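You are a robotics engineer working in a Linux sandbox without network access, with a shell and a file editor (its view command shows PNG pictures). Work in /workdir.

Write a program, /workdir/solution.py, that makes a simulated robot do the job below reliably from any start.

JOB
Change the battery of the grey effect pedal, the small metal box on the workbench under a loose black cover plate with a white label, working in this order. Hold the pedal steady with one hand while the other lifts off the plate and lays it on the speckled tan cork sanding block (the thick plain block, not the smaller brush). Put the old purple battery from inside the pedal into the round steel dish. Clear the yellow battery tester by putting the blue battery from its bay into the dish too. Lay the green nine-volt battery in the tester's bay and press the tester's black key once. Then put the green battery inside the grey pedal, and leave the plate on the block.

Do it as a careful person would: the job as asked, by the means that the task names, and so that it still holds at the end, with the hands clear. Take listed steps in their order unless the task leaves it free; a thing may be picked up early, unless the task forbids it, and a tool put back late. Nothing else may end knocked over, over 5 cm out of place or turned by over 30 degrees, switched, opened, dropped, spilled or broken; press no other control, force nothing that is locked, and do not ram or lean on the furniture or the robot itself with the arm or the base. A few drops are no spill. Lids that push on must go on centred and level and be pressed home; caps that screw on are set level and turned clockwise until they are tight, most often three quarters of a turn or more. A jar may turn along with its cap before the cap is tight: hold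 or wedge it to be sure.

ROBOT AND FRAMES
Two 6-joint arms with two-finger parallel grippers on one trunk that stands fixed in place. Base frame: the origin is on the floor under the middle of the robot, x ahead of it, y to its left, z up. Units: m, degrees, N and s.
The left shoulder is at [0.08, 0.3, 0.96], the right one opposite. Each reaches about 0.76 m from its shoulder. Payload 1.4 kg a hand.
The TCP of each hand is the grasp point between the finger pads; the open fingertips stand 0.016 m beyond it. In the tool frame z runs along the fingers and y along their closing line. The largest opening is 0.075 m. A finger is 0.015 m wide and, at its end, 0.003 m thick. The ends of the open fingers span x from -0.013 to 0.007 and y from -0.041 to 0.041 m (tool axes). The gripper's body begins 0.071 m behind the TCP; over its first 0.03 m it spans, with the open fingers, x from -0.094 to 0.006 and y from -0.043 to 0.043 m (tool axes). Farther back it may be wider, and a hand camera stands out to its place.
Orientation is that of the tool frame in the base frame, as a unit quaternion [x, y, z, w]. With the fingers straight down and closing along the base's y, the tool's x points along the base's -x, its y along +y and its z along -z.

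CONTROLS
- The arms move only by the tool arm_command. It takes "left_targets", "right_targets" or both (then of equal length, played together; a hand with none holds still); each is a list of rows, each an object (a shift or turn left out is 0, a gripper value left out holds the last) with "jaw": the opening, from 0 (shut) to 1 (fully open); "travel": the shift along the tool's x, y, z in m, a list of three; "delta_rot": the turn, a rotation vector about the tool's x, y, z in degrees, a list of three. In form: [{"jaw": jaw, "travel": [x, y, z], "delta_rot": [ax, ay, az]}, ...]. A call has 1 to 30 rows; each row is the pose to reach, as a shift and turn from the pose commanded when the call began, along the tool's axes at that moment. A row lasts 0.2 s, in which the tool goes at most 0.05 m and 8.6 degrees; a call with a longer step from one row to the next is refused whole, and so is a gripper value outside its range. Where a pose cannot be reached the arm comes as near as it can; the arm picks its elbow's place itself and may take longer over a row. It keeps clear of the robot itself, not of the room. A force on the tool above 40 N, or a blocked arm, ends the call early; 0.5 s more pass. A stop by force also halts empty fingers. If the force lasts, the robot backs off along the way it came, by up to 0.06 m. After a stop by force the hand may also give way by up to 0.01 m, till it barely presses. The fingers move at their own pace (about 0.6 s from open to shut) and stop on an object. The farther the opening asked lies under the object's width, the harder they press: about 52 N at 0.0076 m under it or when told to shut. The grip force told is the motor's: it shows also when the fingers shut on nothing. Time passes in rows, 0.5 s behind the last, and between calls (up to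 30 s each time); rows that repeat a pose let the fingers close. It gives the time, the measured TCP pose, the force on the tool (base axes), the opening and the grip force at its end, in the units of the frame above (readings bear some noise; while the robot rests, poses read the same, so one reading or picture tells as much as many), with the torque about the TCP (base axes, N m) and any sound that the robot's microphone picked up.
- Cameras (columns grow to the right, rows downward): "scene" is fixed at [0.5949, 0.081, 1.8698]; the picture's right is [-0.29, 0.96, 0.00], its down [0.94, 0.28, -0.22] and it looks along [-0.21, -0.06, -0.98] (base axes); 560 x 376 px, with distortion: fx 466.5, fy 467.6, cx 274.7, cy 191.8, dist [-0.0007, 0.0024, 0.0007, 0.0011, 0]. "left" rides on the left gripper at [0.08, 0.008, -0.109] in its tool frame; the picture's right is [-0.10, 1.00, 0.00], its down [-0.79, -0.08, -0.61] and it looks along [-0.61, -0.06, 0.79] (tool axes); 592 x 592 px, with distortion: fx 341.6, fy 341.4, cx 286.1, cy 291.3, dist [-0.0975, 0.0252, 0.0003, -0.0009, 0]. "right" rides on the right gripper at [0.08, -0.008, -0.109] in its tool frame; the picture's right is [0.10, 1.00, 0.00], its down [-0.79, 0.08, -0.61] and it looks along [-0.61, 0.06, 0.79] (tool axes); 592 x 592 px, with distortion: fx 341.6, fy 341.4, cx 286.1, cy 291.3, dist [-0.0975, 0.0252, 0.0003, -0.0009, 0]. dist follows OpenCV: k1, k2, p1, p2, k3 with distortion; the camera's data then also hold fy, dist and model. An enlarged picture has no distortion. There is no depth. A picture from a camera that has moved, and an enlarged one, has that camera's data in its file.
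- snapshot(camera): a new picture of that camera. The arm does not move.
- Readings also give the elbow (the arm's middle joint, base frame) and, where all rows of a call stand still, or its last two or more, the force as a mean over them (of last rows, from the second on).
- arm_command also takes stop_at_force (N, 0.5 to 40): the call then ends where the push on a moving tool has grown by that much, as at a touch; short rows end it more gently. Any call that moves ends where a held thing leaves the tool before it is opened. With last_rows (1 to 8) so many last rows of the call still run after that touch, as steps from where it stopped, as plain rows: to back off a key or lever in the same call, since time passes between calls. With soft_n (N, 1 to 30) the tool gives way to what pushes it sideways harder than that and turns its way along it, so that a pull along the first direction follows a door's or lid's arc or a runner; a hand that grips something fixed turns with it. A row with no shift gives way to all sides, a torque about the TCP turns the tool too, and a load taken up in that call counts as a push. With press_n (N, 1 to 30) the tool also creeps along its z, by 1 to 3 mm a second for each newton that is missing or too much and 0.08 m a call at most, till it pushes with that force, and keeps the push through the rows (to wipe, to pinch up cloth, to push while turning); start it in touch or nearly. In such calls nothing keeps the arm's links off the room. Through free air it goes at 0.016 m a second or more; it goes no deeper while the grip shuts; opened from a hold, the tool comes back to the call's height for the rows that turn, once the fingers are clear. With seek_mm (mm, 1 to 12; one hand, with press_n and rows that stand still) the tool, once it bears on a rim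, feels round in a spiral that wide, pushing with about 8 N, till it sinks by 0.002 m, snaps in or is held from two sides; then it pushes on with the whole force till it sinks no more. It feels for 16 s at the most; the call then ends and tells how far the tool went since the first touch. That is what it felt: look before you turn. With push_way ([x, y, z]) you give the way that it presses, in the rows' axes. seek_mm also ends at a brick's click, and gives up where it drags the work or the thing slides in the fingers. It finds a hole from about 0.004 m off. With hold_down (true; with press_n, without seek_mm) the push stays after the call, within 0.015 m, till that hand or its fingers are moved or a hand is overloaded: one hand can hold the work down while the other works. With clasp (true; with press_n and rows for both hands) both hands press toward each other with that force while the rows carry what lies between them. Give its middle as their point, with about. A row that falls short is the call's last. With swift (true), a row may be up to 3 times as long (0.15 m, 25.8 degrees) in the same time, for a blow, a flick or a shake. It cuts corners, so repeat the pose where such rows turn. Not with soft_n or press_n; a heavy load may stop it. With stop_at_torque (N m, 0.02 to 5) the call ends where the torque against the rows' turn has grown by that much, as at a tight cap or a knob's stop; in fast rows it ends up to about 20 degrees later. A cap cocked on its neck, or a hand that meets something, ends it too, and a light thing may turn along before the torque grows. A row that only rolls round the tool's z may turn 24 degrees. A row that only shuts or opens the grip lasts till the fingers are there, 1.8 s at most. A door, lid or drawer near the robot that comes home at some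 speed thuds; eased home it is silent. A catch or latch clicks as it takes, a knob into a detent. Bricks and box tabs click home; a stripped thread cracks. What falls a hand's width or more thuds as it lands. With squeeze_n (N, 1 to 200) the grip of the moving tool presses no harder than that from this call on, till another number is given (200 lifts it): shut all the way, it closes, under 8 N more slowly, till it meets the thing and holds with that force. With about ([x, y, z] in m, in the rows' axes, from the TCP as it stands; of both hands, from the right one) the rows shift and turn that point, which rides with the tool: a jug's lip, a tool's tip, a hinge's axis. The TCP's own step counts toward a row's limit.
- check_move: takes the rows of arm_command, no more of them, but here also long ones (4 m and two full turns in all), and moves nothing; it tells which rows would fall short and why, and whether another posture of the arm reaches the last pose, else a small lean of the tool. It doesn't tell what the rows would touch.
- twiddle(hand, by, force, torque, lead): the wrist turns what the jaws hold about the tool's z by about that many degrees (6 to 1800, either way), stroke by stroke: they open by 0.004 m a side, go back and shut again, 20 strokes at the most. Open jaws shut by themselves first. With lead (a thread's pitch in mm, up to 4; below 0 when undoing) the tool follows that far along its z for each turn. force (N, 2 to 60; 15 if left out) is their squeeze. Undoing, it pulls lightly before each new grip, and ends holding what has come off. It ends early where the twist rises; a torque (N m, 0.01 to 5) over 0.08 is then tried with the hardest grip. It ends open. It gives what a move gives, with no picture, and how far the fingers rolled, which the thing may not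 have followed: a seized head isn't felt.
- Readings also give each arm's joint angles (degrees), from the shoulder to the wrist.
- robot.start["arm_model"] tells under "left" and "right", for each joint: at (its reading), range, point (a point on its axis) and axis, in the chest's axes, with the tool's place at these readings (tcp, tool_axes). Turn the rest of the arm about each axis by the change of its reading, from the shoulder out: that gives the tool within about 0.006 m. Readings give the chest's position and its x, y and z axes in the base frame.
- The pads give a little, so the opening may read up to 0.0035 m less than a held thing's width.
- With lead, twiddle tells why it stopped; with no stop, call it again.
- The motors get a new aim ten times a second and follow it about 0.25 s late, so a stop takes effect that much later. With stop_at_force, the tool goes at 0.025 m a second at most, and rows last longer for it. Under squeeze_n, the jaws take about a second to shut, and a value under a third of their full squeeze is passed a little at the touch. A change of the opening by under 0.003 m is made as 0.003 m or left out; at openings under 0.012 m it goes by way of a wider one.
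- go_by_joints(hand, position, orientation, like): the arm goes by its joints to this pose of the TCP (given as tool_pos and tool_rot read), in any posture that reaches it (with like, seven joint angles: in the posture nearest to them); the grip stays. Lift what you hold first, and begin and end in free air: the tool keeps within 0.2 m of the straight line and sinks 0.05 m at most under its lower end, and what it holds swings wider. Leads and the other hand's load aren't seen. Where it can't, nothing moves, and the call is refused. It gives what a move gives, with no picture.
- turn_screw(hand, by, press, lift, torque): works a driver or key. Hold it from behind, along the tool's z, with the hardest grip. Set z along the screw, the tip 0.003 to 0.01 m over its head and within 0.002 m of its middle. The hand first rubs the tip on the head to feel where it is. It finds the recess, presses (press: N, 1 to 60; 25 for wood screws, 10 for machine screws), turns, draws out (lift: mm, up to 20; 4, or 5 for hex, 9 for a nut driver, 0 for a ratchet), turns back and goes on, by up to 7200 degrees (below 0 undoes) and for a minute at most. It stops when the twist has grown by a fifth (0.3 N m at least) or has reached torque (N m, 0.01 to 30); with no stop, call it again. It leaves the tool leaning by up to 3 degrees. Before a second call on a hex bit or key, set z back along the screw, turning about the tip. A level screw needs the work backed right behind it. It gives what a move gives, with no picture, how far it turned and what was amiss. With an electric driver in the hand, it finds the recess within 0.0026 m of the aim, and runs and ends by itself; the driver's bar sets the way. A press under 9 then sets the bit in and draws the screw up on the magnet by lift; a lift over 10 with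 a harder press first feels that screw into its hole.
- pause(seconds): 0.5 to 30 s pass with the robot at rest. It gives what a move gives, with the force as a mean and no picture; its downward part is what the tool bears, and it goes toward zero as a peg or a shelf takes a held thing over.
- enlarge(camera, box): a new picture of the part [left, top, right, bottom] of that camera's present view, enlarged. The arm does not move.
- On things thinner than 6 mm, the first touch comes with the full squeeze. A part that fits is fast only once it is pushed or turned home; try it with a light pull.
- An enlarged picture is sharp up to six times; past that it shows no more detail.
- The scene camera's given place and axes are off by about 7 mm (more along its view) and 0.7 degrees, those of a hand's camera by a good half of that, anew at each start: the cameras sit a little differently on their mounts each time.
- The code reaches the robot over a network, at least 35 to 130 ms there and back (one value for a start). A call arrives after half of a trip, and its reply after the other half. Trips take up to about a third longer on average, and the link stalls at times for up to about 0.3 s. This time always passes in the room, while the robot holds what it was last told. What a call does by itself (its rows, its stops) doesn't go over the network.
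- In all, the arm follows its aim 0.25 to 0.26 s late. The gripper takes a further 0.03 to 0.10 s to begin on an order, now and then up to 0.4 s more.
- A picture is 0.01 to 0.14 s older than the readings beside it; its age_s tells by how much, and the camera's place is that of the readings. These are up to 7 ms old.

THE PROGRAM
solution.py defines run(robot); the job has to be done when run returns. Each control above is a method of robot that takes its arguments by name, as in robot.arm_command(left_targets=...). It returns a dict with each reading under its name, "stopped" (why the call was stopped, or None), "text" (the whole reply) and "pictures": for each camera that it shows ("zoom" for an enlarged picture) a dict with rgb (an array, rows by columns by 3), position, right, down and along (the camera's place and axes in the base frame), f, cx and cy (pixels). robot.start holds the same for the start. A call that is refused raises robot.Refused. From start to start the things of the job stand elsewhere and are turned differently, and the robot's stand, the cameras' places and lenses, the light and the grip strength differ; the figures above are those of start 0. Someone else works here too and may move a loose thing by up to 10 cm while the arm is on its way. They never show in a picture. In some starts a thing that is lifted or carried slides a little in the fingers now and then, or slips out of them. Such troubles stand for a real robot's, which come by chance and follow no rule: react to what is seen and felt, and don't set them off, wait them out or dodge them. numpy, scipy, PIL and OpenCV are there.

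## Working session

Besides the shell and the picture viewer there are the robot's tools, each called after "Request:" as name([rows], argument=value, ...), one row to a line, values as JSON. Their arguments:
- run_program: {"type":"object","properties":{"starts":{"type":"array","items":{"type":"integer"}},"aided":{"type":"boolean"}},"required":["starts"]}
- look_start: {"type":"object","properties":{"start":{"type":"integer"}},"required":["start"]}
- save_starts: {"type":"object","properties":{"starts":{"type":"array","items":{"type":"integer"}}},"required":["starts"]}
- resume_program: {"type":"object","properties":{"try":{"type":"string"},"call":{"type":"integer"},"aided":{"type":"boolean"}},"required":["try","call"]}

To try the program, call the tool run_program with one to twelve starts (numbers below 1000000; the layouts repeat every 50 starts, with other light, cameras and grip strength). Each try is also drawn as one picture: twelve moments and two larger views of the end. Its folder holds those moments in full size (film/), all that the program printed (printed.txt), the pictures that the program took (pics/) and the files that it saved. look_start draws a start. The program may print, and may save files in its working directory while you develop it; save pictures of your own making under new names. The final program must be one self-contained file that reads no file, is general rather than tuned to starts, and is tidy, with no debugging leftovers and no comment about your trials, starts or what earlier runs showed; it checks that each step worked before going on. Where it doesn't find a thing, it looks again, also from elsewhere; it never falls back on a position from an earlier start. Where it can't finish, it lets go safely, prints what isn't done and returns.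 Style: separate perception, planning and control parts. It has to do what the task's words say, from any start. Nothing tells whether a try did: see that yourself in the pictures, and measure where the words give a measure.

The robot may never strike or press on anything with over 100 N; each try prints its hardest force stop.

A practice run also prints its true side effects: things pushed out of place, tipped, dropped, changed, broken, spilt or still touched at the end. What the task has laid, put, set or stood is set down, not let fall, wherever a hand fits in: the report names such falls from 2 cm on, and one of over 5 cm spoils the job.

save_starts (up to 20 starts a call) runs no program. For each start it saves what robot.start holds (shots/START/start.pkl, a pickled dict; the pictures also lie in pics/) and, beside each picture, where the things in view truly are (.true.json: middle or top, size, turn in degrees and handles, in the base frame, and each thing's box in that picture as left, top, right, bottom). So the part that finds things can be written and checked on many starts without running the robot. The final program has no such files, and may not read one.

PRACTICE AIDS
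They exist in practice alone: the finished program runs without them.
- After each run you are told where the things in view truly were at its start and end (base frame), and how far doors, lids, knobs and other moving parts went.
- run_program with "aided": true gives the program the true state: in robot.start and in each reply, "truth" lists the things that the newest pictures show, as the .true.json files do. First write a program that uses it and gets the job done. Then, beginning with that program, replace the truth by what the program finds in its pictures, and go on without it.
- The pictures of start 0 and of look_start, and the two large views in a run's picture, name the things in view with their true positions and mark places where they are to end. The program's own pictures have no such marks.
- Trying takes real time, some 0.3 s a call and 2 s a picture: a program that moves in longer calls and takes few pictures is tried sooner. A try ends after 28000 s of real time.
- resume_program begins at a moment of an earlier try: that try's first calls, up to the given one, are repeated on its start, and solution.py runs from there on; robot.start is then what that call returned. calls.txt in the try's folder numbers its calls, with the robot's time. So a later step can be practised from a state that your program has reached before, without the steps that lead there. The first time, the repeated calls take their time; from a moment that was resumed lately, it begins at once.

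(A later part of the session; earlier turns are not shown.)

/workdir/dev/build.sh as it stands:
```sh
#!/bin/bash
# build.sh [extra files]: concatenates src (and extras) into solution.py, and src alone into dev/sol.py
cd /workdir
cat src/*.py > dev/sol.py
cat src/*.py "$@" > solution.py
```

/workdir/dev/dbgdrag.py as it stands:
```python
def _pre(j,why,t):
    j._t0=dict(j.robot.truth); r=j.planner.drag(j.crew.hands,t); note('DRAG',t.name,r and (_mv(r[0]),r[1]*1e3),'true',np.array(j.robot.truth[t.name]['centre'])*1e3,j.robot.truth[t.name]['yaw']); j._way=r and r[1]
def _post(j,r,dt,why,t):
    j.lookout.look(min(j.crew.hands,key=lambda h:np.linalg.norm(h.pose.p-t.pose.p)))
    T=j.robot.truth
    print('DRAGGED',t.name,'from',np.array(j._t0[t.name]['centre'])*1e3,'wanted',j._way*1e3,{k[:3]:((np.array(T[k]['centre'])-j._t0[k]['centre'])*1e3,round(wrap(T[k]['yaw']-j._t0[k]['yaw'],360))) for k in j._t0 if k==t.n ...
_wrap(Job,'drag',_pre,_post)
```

Request:
run_program(starts=[132,174,151,170,211,212,213,214,215,216,217,218], aided=true)

```text
start 132: the program ran to its end; ended at 579 s after 312 calls; force stops 0; side effects: none; picture: runs/043_start132/film.png
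truly, at the start (base frame, m): grey effect pedal middle [0.52, -0.02, 0.904], turned 0.0 degrees; pedal base plate middle [0.495, -0.014, 0.929], turned 0.0 degrees; sanding block middle [0.447, 0.178, 0.895], turned 26.0 degrees; old nine-volt battery middle [0.548, -0.021, 0.904], turned -90.0 degrees; steel parts dish middle [0.6, 0.15, 0.901], turned -90.0 degrees; blue nine-volt battery middle [0.552, -0.175, 0.902], turned -90.0 degrees; green nine-volt battery middle [0.416, -0.055, 0.888], turned 52.0 degrees; tester bay top [0.552, -0.173, 0.894], turned -90.0 degrees; battery test key middle [0.552, -0.235, 0.909], slid to -0.0 (shut 0.0, open 0.002); battery tester middle [0.57, -0.2, 0.893], turned -90.0 degrees; grey pedal jack middle [0.496, -0.059, 0.902], turned to 0.0 degrees (shut 0.0, open 8.0); pot holding block middle [0.725, 0.305, 0.895], turned -90.0 degrees; volume pot middle [0.725, 0.32, 0.903], turned -90.0 degrees; desoldering wick middle [0.741, 0.164, 0.884], turned -20.0 degrees; top bench drawer middle [0.585, -0.62, 0.76], slid to 0.0 (shut 0.0, open 0.36)
truly, at the end (base frame, m): grey effect pedal middle [0.521, -0.021, 0.904], turned 0.0 degrees; pedal base plate middle [0.451, 0.176, 0.911], turned 26.0 degrees; sanding block middle [0.447, 0.178, 0.895], turned 26.0 degrees; old nine-volt battery middle [0.605, 0.124, 0.902], turned 0.0 degrees; steel parts dish middle [0.6, 0.15, 0.901], turned -90.0 degrees; blue nine-volt battery middle [0.605, 0.175, 0.902], turned 1.0 degrees; green nine-volt battery middle [0.55, -0.022, 0.904], turned 79.0 degrees; tester bay top [0.558, -0.175, 0.894], turned -90.0 degrees; battery test key middle [0.557, -0.237, 0.909], slid to -0.0 (shut 0.0, open 0.002); battery tester middle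 [0.575, -0.202, 0.893], turned -90.0 degrees; grey pedal jack middle [0.497, -0.06, 0.902], turned to 0.0 degrees (shut 0.0, open 8.0)
truly, parts that move: battery test key slides from 0 (shut) to 2 (open) mm: -0 at the start, -0 to 2 on the way, -0 at the end; grey pedal jack turns from 0 (shut) to 8 (open) degrees: 0 at the start, 0 to 0 on the way, 0 at the end; top bench drawer slides from 0 (shut) to 360 (open) mm: 0 at the start, 0 to 0 on the way, 0 at the end
Trying again: the right hand has no clean grip on the green battery.
Trying again: the green battery slipped out of the right hand.
INJECTED DROP over the tester
Trying again: the green battery slipped out of the right hand.
INJECTED DROP over the pedal
Trying again: the green battery slipped out of the right hand.
The battery is changed.
real time 847

start 174: the program ran to its end; ended at 462 s after 237 calls; force stops 0; side effects: none; picture: runs/043_start174/film.png
truly, at the start (base frame, m): grey effect pedal middle [0.47, -0.02, 0.904], turned 0.0 degrees; pedal base plate middle [0.445, -0.014, 0.929], turned 0.0 degrees; sanding block middle [0.391, 0.204, 0.895], turned 82.0 degrees; old nine-volt battery middle [0.498, -0.021, 0.904], turned -90.0 degrees; steel parts dish middle [0.537, 0.145, 0.901], turned -93.0 degrees; blue nine-volt battery middle [0.502, -0.175, 0.902], turned -90.0 degrees; green nine-volt battery middle [0.368, -0.099, 0.888], turned -58.0 degrees; tester bay top [0.502, -0.173, 0.894], turned -90.0 degrees; battery test key middle [0.502, -0.235, 0.909], slid to -0.0 (shut 0.0, open 0.002); battery tester middle [0.52, -0.2, 0.893], turned -90.0 degrees; desoldering wick middle [0.691, 0.164, 0.884], turned -20.0 degrees; top bench drawer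 middle [0.535, -0.62, 0.76], slid to 0.0 (shut 0.0, open 0.36); red plectrum middle [0.664, 0.095, 0.881], turned -60.0 degrees; spare guitar neck middle [0.678, -0.459, 0.89], turned -90.0 degrees; blue plectrum middle [0.66, 0.059, 0.881], turned 10.0 degrees
truly, at the end (base frame, m): grey effect pedal middle [0.47, -0.02, 0.904], turned 0.0 degrees; pedal base plate middle [0.393, 0.203, 0.911], turned -98.0 degrees; old nine-volt battery middle [0.52, 0.129, 0.902], turned -119.0 degrees; steel parts dish middle [0.537, 0.145, 0.901], turned -93.0 degrees; blue nine-volt battery middle [0.558, 0.165, 0.902], turned -60.0 degrees; green nine-volt battery middle [0.5, -0.02, 0.904], turned -89.0 degrees; tester bay top [0.504, -0.174, 0.894], turned -90.0 degrees; battery test key middle [0.503, -0.235, 0.909], slid to -0.0 (shut 0.0, open 0.002); battery tester middle [0.521, -0.2, 0.893], turned -90.0 degrees; grey pedal jack middle [0.445, -0.058, 0.902], turned to 0.0 degrees (shut 0.0, open 8.0); pot holding block middle [0.675, 0.305, 0.895], turned -90.0 degrees; spare guitar neck middle [0.678, -0.459, 0.89], turned -90.0 degrees
truly, parts that move: battery test key slides from 0 (shut) to 2 (open) mm: -0 at the start, -0 to 2 on the way, -0 at the end; top bench drawer slides from 0 (shut) to 360 (open) mm: 0 at the start, 0 to 0 on the way, 0 at the end; grey pedal jack turns from 0 (shut) to 8 (open) degrees: 0 at the start, 0 to 0 on the way, 0 at the end
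INJECTED DROP over the tester
Trying again: the green battery slipped out of the right hand.
INJECTED DROP over the pedal
Trying again: the green battery slipped out of the right hand.
The battery is changed.
real time 720

start 151: the program ran to its end; ended at 484 s after 246 calls; force stops 0; side effects: none; picture: runs/043_start151/film.png
truly, at the start (base frame, m): grey effect pedal middle [0.52, 0.03, 0.904], turned 0.0 degrees; pedal base plate middle [0.495, 0.036, 0.929], turned 0.0 degrees; sanding block middle [0.443, 0.144, 0.895], turned -88.0 degrees; old nine-volt battery middle [0.548, 0.029, 0.904], turned -90.0 degrees; steel parts dish middle [0.599, 0.186, 0.901], turned 175.0 degrees; blue nine-volt battery middle [0.552, -0.125, 0.902], turned -90.0 degrees; green nine-volt battery middle [0.444, -0.04, 0.888], turned 23.0 degrees; tester bay top [0.552, -0.123, 0.894], turned -90.0 degrees; battery test key middle [0.552, -0.185, 0.909], slid to -0.0 (shut 0.0, open 0.002); battery tester middle [0.57, -0.15, 0.893], turned -90.0 degrees; top bench drawer middle [0.585, -0.57, 0.76], slid to 0.0 (shut 0.0, open 0.36); pot holding block middle [0.725, 0.355, 0.895], turned -90.0 degrees; volume pot middle [0.725, 0.37, 0.903], turned -90.0 degrees; desoldering wick middle [0.741, 0.214, 0.884], turned -20.0 degrees; red plectrum middle [0.714, 0.145, 0.881], turned -60.0 degrees; blue plectrum middle [0.71, 0.109, 0.881], turned 10.0 degrees
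truly, at the end (base frame, m): grey effect pedal middle [0.52, 0.029, 0.904], turned 0.0 degrees; pedal base plate middle [0.447, 0.14, 0.911], turned -88.0 degrees; old nine-volt battery middle [0.587, 0.166, 0.902], turned -29.0 degrees; steel parts dish middle [0.599, 0.186, 0.901], turned 175.0 degrees; blue nine-volt battery middle [0.622, 0.203, 0.902], turned -30.0 degrees; green nine-volt battery middle [0.549, 0.03, 0.909], turned -92.0 degrees; tester bay top [0.556, -0.125, 0.894], turned -91.0 degrees; battery test key middle [0.555, -0.186, 0.909], slid to -0.0 (shut 0.0, open 0.002); battery tester middle [0.573, -0.152, 0.893], turned -91.0 degrees; grey pedal jack middle [0.497, -0.01, 0.902], turned to 0.0 degrees (shut 0.0, open 8.0)
truly, parts that move: battery test key slides from 0 (shut) to 2 (open) mm: -0 at the start, -0 to 2 on the way, -0 at the end; top bench drawer slides from 0 (shut) to 360 (open) mm: 0 at the start, 0 to 0 on the way, 0 at the end; grey pedal jack turns from 0 (shut) to 8 (open) degrees: 0 at the start, 0 to 0 on the way, 0 at the end
INJECTED DROP over the tester
Trying again: the green battery slipped out of the right hand.
INJECTED DROP over the pedal
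Trying again: the green battery slipped out of the right hand.
The battery is changed.
real time 811

start 170: the program ran to its end; ended at 513 s after 259 calls; force stops 0; side effects: none; picture: runs/043_start170/film.png
truly, at the start (base frame, m): grey effect pedal middle [0.42, -0.02, 0.904], turned 0.0 degrees; pedal base plate middle [0.395, -0.014, 0.929], turned 0.0 degrees; sanding block middle [0.342, 0.228, 0.895], turned 37.0 degrees; old nine-volt battery middle [0.448, -0.021, 0.904], turned -90.0 degrees; steel parts dish middle [0.5, 0.15, 0.901], turned -90.0 degrees; blue nine-volt battery middle [0.452, -0.175, 0.902], turned -90.0 degrees; green nine-volt battery middle [0.314, -0.131, 0.888], turned 164.0 degrees; tester bay top [0.452, -0.173, 0.894], turned -90.0 degrees; battery test key middle [0.452, -0.235, 0.909], slid to -0.0 (shut 0.0, open 0.002); volume pot middle [0.625, 0.32, 0.903], turned -90.0 degrees; red hookup wire middle [0.625, 0.288, 0.908], turned -90.0 degrees; pot holding block middle [0.625, 0.305, 0.895], turned -90.0 degrees; battery tester middle [0.47, -0.2, 0.893], turned -90.0 degrees; desoldering wick middle [0.641, 0.164, 0.884], turned -20.0 degrees; scorched soldering board middle [0.665, 0.315, 0.883], turned -90.0 degrees; red plectrum middle [0.614, 0.095, 0.881], turned -60.0 degrees
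truly, at the end (base frame, m): grey effect pedal middle [0.42, -0.02, 0.904], turned 0.0 degrees; pedal base plate middle [0.343, 0.228, 0.911], turned 37.0 degrees; sanding block middle [0.342, 0.229, 0.895], turned 36.0 degrees; old nine-volt battery middle [0.52, 0.132, 0.902], turned 29.0 degrees; steel parts dish middle [0.5, 0.15, 0.901], turned -90.0 degrees; blue nine-volt battery middle [0.477, 0.152, 0.902], turned -121.0 degrees; green nine-volt battery middle [0.452, -0.02, 0.904], turned 90.0 degrees; tester bay top [0.454, -0.172, 0.894], turned -91.0 degrees; battery test key middle [0.452, -0.233, 0.909], slid to -0.0 (shut 0.0, open 0.002); battery tester middle [0.47, -0.198, 0.893], turned -91.0 degrees; grey pedal jack middle [0.396, -0.059, 0.902], turned to 0.0 degrees (shut 0.0, open 8.0); volume pot middle [0.625, 0.32, 0.903], turned -90.0 degrees; pot holding block middle [0.625, 0.305, 0.895], turned -90.0 degrees; red hookup wire middle [0.625, 0.288, 0.908], turned -90.0 degrees; spare guitar neck middle [0.628, -0.459, 0.89], turned -90.0 degrees; scorched soldering board middle [0.665, 0.315, 0.883], turned -90.0 degrees
truly, parts that move: battery test key slides from 0 (shut) to 2 (open) mm: -0 at the start, -0 to 2 on the way, -0 at the end; top bench drawer slides from 0 (shut) to 360 (open) mm: 0 at the start, 0 to 0 on the way, 0 at the end; grey pedal jack turns from 0 (shut) to 8 (open) degrees: 0 at the start, 0 to 0 on the way, 0 at the end
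Trying again: the green battery is not where it was.
INJECTED DROP over the tester
Trying again: the green battery slipped out of the right hand.
INJECTED DROP over the pedal
Trying again: the green battery slipped out of the right hand.
The battery is changed.
real time 846

start 211: the program ran to its end; ended at 422 s after 216 calls; force stops 0; side effects: none; picture: runs/043_start211/film.png
truly, at the start (base frame, m): grey effect pedal middle [0.52, 0.03, 0.904], turned 0.0 degrees; pedal base plate middle [0.495, 0.036, 0.929], turned 0.0 degrees; sanding block middle [0.445, 0.181, 0.895], turned 4.0 degrees; old nine-volt battery middle [0.548, 0.029, 0.904], turned -90.0 degrees; steel parts dish middle [0.6, 0.2, 0.901], turned -90.0 degrees; blue nine-volt battery middle [0.552, -0.125, 0.902], turned -90.0 degrees; green nine-volt battery middle [0.443, -0.059, 0.888], turned -170.0 degrees; tester bay top [0.552, -0.123, 0.894], turned -90.0 degrees; battery test key middle [0.552, -0.185, 0.909], slid to -0.0 (shut 0.0, open 0.002); battery tester middle [0.57, -0.15, 0.893], turned -90.0 degrees; top bench drawer middle [0.585, -0.57, 0.76], slid to 0.0 (shut 0.0, open 0.36); pot holding block middle [0.725, 0.355, 0.895], turned -90.0 degrees; red hookup wire middle [0.725, 0.338, 0.908], turned -90.0 degrees; volume pot middle [0.725, 0.37, 0.903], turned -90.0 degrees; desoldering wick middle [0.741, 0.214, 0.884], turned -20.0 degrees; red plectrum middle [0.714, 0.145, 0.881], turned -60.0 degrees
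truly, at the end (base frame, m): grey effect pedal middle [0.52, 0.028, 0.904], turned 1.0 degrees; pedal base plate middle [0.451, 0.182, 0.911], turned 4.0 degrees; sanding block middle [0.445, 0.181, 0.895], turned 4.0 degrees; old nine-volt battery middle [0.587, 0.181, 0.902], turned -29.0 degrees; steel parts dish middle [0.6, 0.2, 0.901], turned -90.0 degrees; blue nine-volt battery middle [0.62, 0.219, 0.902], turned -30.0 degrees; green nine-volt battery middle [0.552, 0.033, 0.904], turned -85.0 degrees; tester bay top [0.555, -0.123, 0.894], turned -90.0 degrees; battery test key middle [0.555, -0.185, 0.909], slid to -0.0 (shut 0.0, open 0.002); battery tester middle [0.573, -0.15, 0.893], turned -90.0 degrees; grey pedal jack middle [0.497, -0.012, 0.902], turned to 0.0 degrees (shut 0.0, open 8.0)
truly, parts that move: battery test key slides from 0 (shut) to 2 (open) mm: -0 at the start, -0 to 2 on the way, -0 at the end; top bench drawer slides from 0 (shut) to 360 (open) mm: 0 at the start, 0 to 0 on the way, 0 at the end; grey pedal jack turns from 0 (shut) to 8 (open) degrees: 0 at the start, 0 to 0 on the way, 0 at the end
Trying again: the right arm does not reach there.
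INJECTED DROP over the pedal
Trying again: the green battery slipped out of the right hand.
The battery is changed.
real time 730

start 212: the program ran to its end; ended at 501 s after 279 calls; force stops 0; side effects: none; picture: runs/043_start212/film.png
truly, at the start (base frame, m): grey effect pedal middle [0.47, 0.03, 0.904], turned 0.0 degrees; pedal base plate middle [0.445, 0.036, 0.929], turned 0.0 degrees; sanding block middle [0.397, 0.188, 0.895], turned 53.0 degrees; old nine-volt battery middle [0.498, 0.029, 0.904], turned -90.0 degrees; steel parts dish middle [0.55, 0.2, 0.901], turned -90.0 degrees; blue nine-volt battery middle [0.502, -0.125, 0.902], turned -90.0 degrees; green nine-volt battery middle [0.454, -0.076, 0.888], turned 90.0 degrees; tester bay top [0.502, -0.123, 0.894], turned -90.0 degrees; battery test key middle [0.502, -0.185, 0.909], slid to -0.0 (shut 0.0, open 0.002); battery tester middle [0.52, -0.15, 0.893], turned -90.0 degrees; pot holding block middle [0.675, 0.355, 0.895], turned -90.0 degrees; red hookup wire middle [0.675, 0.338, 0.908], turned -90.0 degrees; volume pot middle [0.675, 0.37, 0.903], turned -90.0 degrees; desoldering wick middle [0.691, 0.214, 0.884], turned -20.0 degrees; top bench drawer middle [0.535, -0.57, 0.76], slid to 0.0 (shut 0.0, open 0.36); red plectrum middle [0.664, 0.145, 0.881], turned -60.0 degrees
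truly, at the end (base frame, m): grey effect pedal middle [0.472, 0.03, 0.904], turned -1.0 degrees; pedal base plate middle [0.399, 0.189, 0.911], turned 54.0 degrees; old nine-volt battery middle [0.536, 0.219, 0.902], turned 30.0 degrees; steel parts dish middle [0.55, 0.2, 0.901], turned -90.0 degrees; blue nine-volt battery middle [0.57, 0.182, 0.902], turned 29.0 degrees; green nine-volt battery middle [0.506, 0.031, 0.904], turned -90.0 degrees; tester bay top [0.503, -0.123, 0.894], turned -90.0 degrees; battery test key middle [0.502, -0.185, 0.909], slid to -0.0 (shut 0.0, open 0.002); battery tester middle [0.52, -0.15, 0.893], turned -90.0 degrees; grey pedal jack middle [0.448, -0.009, 0.902], turned to 0.0 degrees (shut 0.0, open 8.0); volume pot middle [0.675, 0.37, 0.903], turned -90.0 degrees; red hookup wire middle [0.675, 0.338, 0.908], turned -90.0 degrees; pot holding block middle [0.675, 0.355, 0.895], turned -90.0 degrees; spare guitar neck middle [0.678, -0.409, 0.89], turned -90.0 degrees; desoldering wick middle [0.691, 0.214, 0.884], turned -20.0 degrees
truly, parts that move: battery test key slides from 0 (shut) to 2 (open) mm: -0 at the start, -0 to 2 on the way, -0 at the end; top bench drawer slides from 0 (shut) to 360 (open) mm: 0 at the start, 0 to 0 on the way, 0 at the end; grey pedal jack turns from 0 (shut) to 8 (open) degrees: 0 at the start, 0 to 0 on the way, 0 at the end
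INJECTED DROP over the tester
Trying again: the green battery slipped out of the right hand.
INJECTED DROP over the pedal
Trying again: the green battery slipped out of the right hand.
The battery is changed.
real time 738

start 213: the program ran to its end; ended at 651 s after 291 calls; force stops 0; side effects: none; picture: runs/043_start213/film.png
truly, at the start (base frame, m): grey effect pedal middle [0.42, 0.03, 0.904], turned 0.0 degrees; pedal base plate middle [0.395, 0.036, 0.929], turned 0.0 degrees; sanding block middle [0.324, 0.187, 0.895], turned -92.0 degrees; old nine-volt battery middle [0.448, 0.029, 0.904], turned -90.0 degrees; steel parts dish middle [0.5, 0.2, 0.901], turned -90.0 degrees; blue nine-volt battery middle [0.452, -0.125, 0.902], turned -90.0 degrees; green nine-volt battery middle [0.322, -0.113, 0.888], turned 103.0 degrees; tester bay top [0.452, -0.123, 0.894], turned -90.0 degrees; battery test key middle [0.452, -0.185, 0.909], slid to -0.0 (shut 0.0, open 0.002); red hookup wire middle [0.625, 0.338, 0.908], turned -90.0 degrees; volume pot middle [0.625, 0.37, 0.903], turned -90.0 degrees; pot holding block middle [0.625, 0.355, 0.895], turned -90.0 degrees; desoldering wick middle [0.641, 0.214, 0.884], turned -20.0 degrees; red plectrum middle [0.614, 0.145, 0.881], turned -60.0 degrees; top bench drawer middle [0.485, -0.57, 0.76], slid to 0.0 (shut 0.0, open 0.36); blue plectrum middle [0.61, 0.109, 0.881], turned 10.0 degrees
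truly, at the end (base frame, m): grey effect pedal middle [0.419, 0.031, 0.904], turned 0.0 degrees; pedal base plate middle [0.326, 0.187, 0.911], turned -92.0 degrees; sanding block middle [0.324, 0.187, 0.895], turned -92.0 degrees; old nine-volt battery middle [0.519, 0.183, 0.902], turned 29.0 degrees; steel parts dish middle [0.5, 0.2, 0.901], turned -90.0 degrees; blue nine-volt battery middle [0.485, 0.22, 0.902], turned 29.0 degrees; green nine-volt battery middle [0.45, 0.034, 0.904], turned -90.0 degrees; tester bay top [0.452, -0.123, 0.894], turned -90.0 degrees; battery test key middle [0.452, -0.185, 0.909], slid to -0.0 (shut 0.0, open 0.002); battery tester middle [0.47, -0.15, 0.893], turned -90.0 degrees; grey pedal jack middle [0.395, -0.007, 0.902], turned to 0.0 degrees (shut 0.0, open 8.0); volume pot middle [0.625, 0.37, 0.903], turned -90.0 degrees; red hookup wire middle [0.625, 0.338, 0.908], turned -90.0 degrees; pot holding block middle [0.625, 0.355, 0.895], turned -90.0 degrees; spare guitar neck middle [0.628, -0.409, 0.89], turned -90.0 degrees; desoldering wick middle [0.641, 0.214, 0.884], turned -20.0 degrees
truly, parts that move: battery test key slides from 0 (shut) to 2 (open) mm: -0 at the start, -0 to 2 on the way, -0 at the end; top bench drawer slides from 0 (shut) to 360 (open) mm: 0 at the start, 0 to 0 on the way, 0 at the end; grey pedal jack turns from 0 (shut) to 8 (open) degrees: 0 at the start, 0 to 0 on the way, 0 at the end
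INJECTED DROP over the tester
Trying again: the green battery slipped out of the right hand.
INJECTED DROP over the pedal
Trying again: the green battery slipped out of the right hand.
Trying again: the green battery is not where it was.
Trying again: the green battery is not where it was.
The battery is changed.
real time 1009

start 214: the program ran to its end; ended at 643 s after 329 calls; force stops 0; side effects: none; picture: runs/043_start214/film.png
truly, at the start (base frame, m): grey effect pedal middle [0.52, -0.02, 0.904], turned 0.0 degrees; pedal base plate middle [0.495, -0.014, 0.929], turned 0.0 degrees; sanding block middle [0.452, 0.178, 0.895], turned 52.0 degrees; old nine-volt battery middle [0.548, -0.021, 0.904], turned -90.0 degrees; steel parts dish middle [0.6, 0.15, 0.901], turned -90.0 degrees; blue nine-volt battery middle [0.552, -0.175, 0.902], turned -90.0 degrees; green nine-volt battery middle [0.432, -0.122, 0.888], turned 123.0 degrees; tester bay top [0.552, -0.173, 0.894], turned -90.0 degrees; battery test key middle [0.552, -0.235, 0.909], slid to -0.0 (shut 0.0, open 0.002); battery tester middle [0.57, -0.2, 0.893], turned -90.0 degrees; grey pedal jack middle [0.496, -0.059, 0.902], turned to 0.0 degrees (shut 0.0, open 8.0); pot holding block middle [0.725, 0.305, 0.895], turned -90.0 degrees; volume pot middle [0.725, 0.32, 0.903], turned -90.0 degrees; red hookup wire middle [0.725, 0.288, 0.908], turned -90.0 degrees; desoldering wick middle [0.741, 0.164, 0.884], turned -20.0 degrees; top bench drawer middle [0.585, -0.62, 0.76], slid to 0.0 (shut 0.0, open 0.36)
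truly, at the end (base frame, m): grey effect pedal middle [0.519, -0.022, 0.904], turned 2.0 degrees; pedal base plate middle [0.457, 0.184, 0.911], turned 51.0 degrees; old nine-volt battery middle [0.592, 0.169, 0.902], turned 30.0 degrees; steel parts dish middle [0.6, 0.15, 0.901], turned -90.0 degrees; blue nine-volt battery middle [0.603, 0.123, 0.902], turned -1.0 degrees; green nine-volt battery middle [0.552, -0.015, 0.904], turned 94.0 degrees; tester bay top [0.553, -0.173, 0.894], turned -89.0 degrees; battery test key middle [0.553, -0.235, 0.909], slid to -0.0 (shut 0.0, open 0.002); battery tester middle [0.571, -0.2, 0.893], turned -89.0 degrees; grey pedal jack middle [0.496, -0.062, 0.902], turned to 0.0 degrees (shut 0.0, open 8.0)
truly, parts that move: battery test key slides from 0 (shut) to 2 (open) mm: -0 at the start, -0 to 2 on the way, -0 at the end; grey pedal jack turns from 0 (shut) to 8 (open) degrees: 0 at the start, 0 to 0 on the way, 0 at the end; top bench drawer slides from 0 (shut) to 360 (open) mm: 0 at the start, 0 to 0 on the way, 0 at the end
INJECTED DROP over the tester
Trying again: the green battery slipped out of the right hand.
INJECTED DROP over the pedal
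Trying again: the green battery slipped out of the right hand.
The battery is changed.
real time 1012

start 215: the program ran to its end; ended at 454 s after 232 calls; force stops 0; side effects: none; picture: runs/043_start215/film.png
truly, at the start (base frame, m): grey effect pedal middle [0.47, -0.02, 0.904], turned 0.0 degrees; pedal base plate middle [0.445, -0.014, 0.929], turned 0.0 degrees; sanding block middle [0.388, 0.197, 0.895], turned -22.0 degrees; old nine-volt battery middle [0.498, -0.021, 0.904], turned -90.0 degrees; steel parts dish middle [0.55, 0.15, 0.901], turned -90.0 degrees; blue nine-volt battery middle [0.502, -0.175, 0.902], turned -90.0 degrees; green nine-volt battery middle [0.363, -0.116, 0.888], turned -16.0 degrees; tester bay top [0.502, -0.173, 0.894], turned -90.0 degrees; battery test key middle [0.502, -0.235, 0.909], slid to -0.0 (shut 0.0, open 0.002); battery tester middle [0.52, -0.2, 0.893], turned -90.0 degrees; grey pedal jack middle [0.446, -0.059, 0.902], turned to 0.0 degrees (shut 0.0, open 8.0); desoldering wick middle [0.691, 0.164, 0.884], turned -20.0 degrees; scorched soldering board middle [0.715, 0.315, 0.883], turned -90.0 degrees; top bench drawer middle [0.535, -0.62, 0.76], slid to 0.0 (shut 0.0, open 0.36); red plectrum middle [0.664, 0.095, 0.881], turned -60.0 degrees; spare guitar neck middle [0.678, -0.459, 0.89], turned -90.0 degrees
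truly, at the end (base frame, m): grey effect pedal middle [0.47, -0.02, 0.904], turned -1.0 degrees; pedal base plate middle [0.394, 0.197, 0.911], turned -21.0 degrees; old nine-volt battery middle [0.553, 0.122, 0.902], turned -1.0 degrees; steel parts dish middle [0.55, 0.15, 0.901], turned -90.0 degrees; blue nine-volt battery middle [0.534, 0.173, 0.902], turned -151.0 degrees; green nine-volt battery middle [0.502, -0.018, 0.904], turned 88.0 degrees; tester bay top [0.503, -0.171, 0.894], turned -91.0 degrees; battery test key middle [0.501, -0.233, 0.909], slid to -0.0 (shut 0.0, open 0.002); battery tester middle [0.52, -0.198, 0.893], turned -91.0 degrees; grey pedal jack middle [0.446, -0.058, 0.902], turned to 0.0 degrees (shut 0.0, open 8.0); pot holding block middle [0.675, 0.305, 0.895], turned -90.0 degrees
truly, parts that move: battery test key slides from 0 (shut) to 2 (open) mm: -0 at the start, -0 to 2 on the way, -0 at the end; grey pedal jack turns from 0 (shut) to 8 (open) degrees: 0 at the start, 0 to 0 on the way, 0 at the end; top bench drawer slides from 0 (shut) to 360 (open) mm: 0 at the start, 0 to 0 on the way, 0 at the end
INJECTED DROP over the tester
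Trying again: the green battery slipped out of the right hand.
Trying again: the green battery is not where it was.
INJECTED DROP over the pedal
Trying again: the green battery slipped out of the right hand.
The battery is changed.
real time 753

start 216: the program ran to its end; ended at 436 s after 251 calls; force stops 0; side effects: none; picture: runs/043_start216/film.png
truly, at the start (base frame, m): grey effect pedal middle [0.47, -0.02, 0.904], turned 0.0 degrees; pedal base plate middle [0.445, -0.014, 0.929], turned 0.0 degrees; sanding block middle [0.394, 0.18, 0.895], turned -169.0 degrees; old nine-volt battery middle [0.498, -0.021, 0.904], turned -90.0 degrees; steel parts dish middle [0.55, 0.15, 0.901], turned -90.0 degrees; blue nine-volt battery middle [0.502, -0.175, 0.902], turned -90.0 degrees; green nine-volt battery middle [0.443, -0.164, 0.888], turned -87.0 degrees; tester bay top [0.502, -0.173, 0.894], turned -90.0 degrees; battery test key middle [0.502, -0.235, 0.909], slid to -0.0 (shut 0.0, open 0.002); battery tester middle [0.52, -0.2, 0.893], turned -90.0 degrees; pot holding block middle [0.675, 0.305, 0.895], turned -90.0 degrees; volume pot middle [0.675, 0.32, 0.903], turned -90.0 degrees; red hookup wire middle [0.675, 0.288, 0.908], turned -90.0 degrees; desoldering wick middle [0.691, 0.164, 0.884], turned -20.0 degrees; scorched soldering board middle [0.715, 0.315, 0.883], turned -90.0 degrees; red plectrum middle [0.664, 0.095, 0.881], turned -60.0 degrees
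truly, at the end (base frame, m): grey effect pedal middle [0.47, -0.02, 0.904], turned -1.0 degrees; pedal base plate middle [0.397, 0.179, 0.911], turned 11.0 degrees; sanding block middle [0.394, 0.18, 0.895], turned -169.0 degrees; old nine-volt battery middle [0.573, 0.168, 0.902], turned -30.0 degrees; steel parts dish middle [0.55, 0.15, 0.901], turned -90.0 degrees; blue nine-volt battery middle [0.537, 0.137, 0.902], turned -60.0 degrees; green nine-volt battery middle [0.5, -0.02, 0.904], turned 89.0 degrees; tester bay top [0.504, -0.173, 0.894], turned -90.0 degrees; battery test key middle [0.503, -0.235, 0.909], slid to -0.0 (shut 0.0, open 0.002); battery tester middle [0.521, -0.2, 0.893], turned -90.0 degrees; grey pedal jack middle [0.446, -0.058, 0.902], turned to 0.0 degrees (shut 0.0, open 8.0); volume pot middle [0.675, 0.32, 0.903], turned -90.0 degrees; pot holding block middle [0.675, 0.305, 0.895], turned -90.0 degrees; red hookup wire middle [0.675, 0.288, 0.908], turned -90.0 degrees
truly, parts that move: battery test key slides from 0 (shut) to 2 (open) mm: -0 at the start, -0 to 2 on the way, -0 at the end; top bench drawer slides from 0 (shut) to 360 (open) mm: 0 at the start, 0 to 0 on the way, 0 at the end; grey pedal jack turns from 0 (shut) to 8 (open) degrees: 0 at the start, 0 to 0 on the way, 0 at the end
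INJECTED DROP over the tester
Trying again: the green battery slipped out of the right hand.
INJECTED DROP over the pedal
Trying again: the green battery slipped out of the right hand.
The battery is changed.
real time 665

start 217: the program ran to its end; ended at 585 s after 285 calls; force stops 0; side effects: none; picture: runs/043_start217/film.png
truly, at the start (base frame, m): grey effect pedal middle [0.47, 0.03, 0.904], turned 0.0 degrees; pedal base plate middle [0.445, 0.036, 0.929], turned 0.0 degrees; sanding block middle [0.389, 0.186, 0.895], turned -160.0 degrees; old nine-volt battery middle [0.498, 0.029, 0.904], turned -90.0 degrees; steel parts dish middle [0.55, 0.2, 0.901], turned -90.0 degrees; blue nine-volt battery middle [0.502, -0.125, 0.902], turned -90.0 degrees; green nine-volt battery middle [0.474, -0.036, 0.888], turned -174.0 degrees; tester bay top [0.502, -0.123, 0.894], turned -90.0 degrees; battery test key middle [0.502, -0.185, 0.909], slid to -0.0 (shut 0.0, open 0.002); battery tester middle [0.52, -0.15, 0.893], turned -90.0 degrees; top bench drawer middle [0.535, -0.57, 0.76], slid to 0.0 (shut 0.0, open 0.36); desoldering wick middle [0.691, 0.214, 0.884], turned -20.0 degrees; red plectrum middle [0.664, 0.145, 0.881], turned -60.0 degrees; spare guitar neck middle [0.678, -0.409, 0.89], turned -90.0 degrees; blue plectrum middle [0.66, 0.109, 0.881], turned 10.0 degrees; second bench drawer middle [0.535, -0.57, 0.615], slid to 0.0 (shut 0.0, open 0.36)
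truly, at the end (base frame, m): grey effect pedal middle [0.47, 0.031, 0.904], turned 1.0 degrees; pedal base plate middle [0.392, 0.186, 0.911], turned 20.0 degrees; old nine-volt battery middle [0.557, 0.174, 0.902], turned 0.0 degrees; steel parts dish middle [0.55, 0.2, 0.901], turned -90.0 degrees; blue nine-volt battery middle [0.534, 0.218, 0.902], turned 30.0 degrees; green nine-volt battery middle [0.501, 0.035, 0.909], turned 90.0 degrees; tester bay top [0.502, -0.124, 0.894], turned -90.0 degrees; battery test key middle [0.502, -0.186, 0.909], slid to -0.0 (shut 0.0, open 0.002); battery tester middle [0.52, -0.151, 0.893], turned -90.0 degrees; grey pedal jack middle [0.446, -0.008, 0.902], turned to 0.0 degrees (shut 0.0, open 8.0); pot holding block middle [0.675, 0.355, 0.895], turned -90.0 degrees; spare guitar neck middle [0.678, -0.409, 0.89], turned -90.0 degrees
truly, parts that move: battery test key slides from 0 (shut) to 2 (open) mm: -0 at the start, -0 to 2 on the way, -0 at the end; top bench drawer slides from 0 (shut) to 360 (open) mm: 0 at the start, 0 to 0 on the way, 0 at the end; second bench drawer slides from 0 (shut) to 360 (open) mm: 0 at the start, 0 to 0 on the way, 0 at the end; grey pedal jack turns from 0 (shut) to 8 (open) degrees: 0 at the start, 0 to 0 on the way, 0 at the end
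INJECTED DROP over the tester
Trying again: the green battery slipped out of the right hand.
INJECTED DROP over the pedal
Trying again: the green battery slipped out of the right hand.
Trying again: the right hand has no clean grip on the green battery.
The battery is changed.
real time 910

start 218: the program ran to its end; ended at 409 s after 230 calls; force stops 0; side effects: none; picture: runs/043_start218/film.png
truly, at the start (base frame, m): grey effect pedal middle [0.47, -0.02, 0.904], turned 0.0 degrees; pedal base plate middle [0.445, -0.014, 0.929], turned 0.0 degrees; sanding block middle [0.384, 0.15, 0.895], turned -26.0 degrees; old nine-volt battery middle [0.498, -0.021, 0.904], turned -90.0 degrees; steel parts dish middle [0.55, 0.15, 0.901], turned -90.0 degrees; blue nine-volt battery middle [0.502, -0.175, 0.902], turned -90.0 degrees; green nine-volt battery middle [0.376, -0.177, 0.888], turned -40.0 degrees; tester bay top [0.502, -0.173, 0.894], turned -90.0 degrees; battery test key middle [0.502, -0.235, 0.909], slid to -0.0 (shut 0.0, open 0.002); battery tester middle [0.52, -0.2, 0.893], turned -90.0 degrees; grey pedal jack middle [0.446, -0.059, 0.902], turned to 0.0 degrees (shut 0.0, open 8.0); desoldering wick middle [0.691, 0.164, 0.884], turned -20.0 degrees; scorched soldering board middle [0.715, 0.315, 0.883], turned -90.0 degrees; top bench drawer middle [0.535, -0.62, 0.76], slid to 0.0 (shut 0.0, open 0.36); red plectrum middle [0.664, 0.095, 0.881], turned -60.0 degrees; spare guitar neck middle [0.678, -0.459, 0.89], turned -90.0 degrees
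truly, at the end (base frame, m): grey effect pedal middle [0.471, -0.02, 0.904], turned 0.0 degrees; pedal base plate middle [0.387, 0.151, 0.911], turned -25.0 degrees; old nine-volt battery middle [0.555, 0.175, 0.902], turned 0.0 degrees; steel parts dish middle [0.55, 0.15, 0.901], turned -90.0 degrees; blue nine-volt battery middle [0.553, 0.127, 0.902], turned -30.0 degrees; green nine-volt battery middle [0.502, -0.02, 0.904], turned -90.0 degrees; tester bay top [0.504, -0.173, 0.894], turned -90.0 degrees; battery test key middle [0.503, -0.235, 0.909], slid to -0.0 (shut 0.0, open 0.002); battery tester middle [0.521, -0.2, 0.893], turned -90.0 degrees; grey pedal jack middle [0.447, -0.058, 0.902], turned to 0.0 degrees (shut 0.0, open 8.0); volume pot middle [0.675, 0.32, 0.903], turned -90.0 degrees; pot holding block middle [0.675, 0.305, 0.895], turned -90.0 degrees; red hookup wire middle [0.675, 0.288, 0.908], turned -90.0 degrees
truly, parts that move: battery test key slides from 0 (shut) to 2 (open) mm: -0 at the start, -0 to 2 on the way, -0 at the end; grey pedal jack turns from 0 (shut) to 8 (open) degrees: 0 at the start, 0 to 0 on the way, 0 at the end; top bench drawer slides from 0 (shut) to 360 (open) mm: 0 at the start, 0 to 0 on the way, 0 at the end
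INJECTED DROP over the tester
Trying again: the green battery slipped out of the right hand.
INJECTED DROP over the pedal
Trying again: the green battery slipped out of the right hand.
The battery is changed.
real time 624
```

```bash
cd /workdir && cp -r src dev/src_043 && dev/build.sh dev/dbg.py dev/dbgdrag.py && df -h . | tail -1
```

```text
/dev/vda        252G   14G   68G  17% /
```

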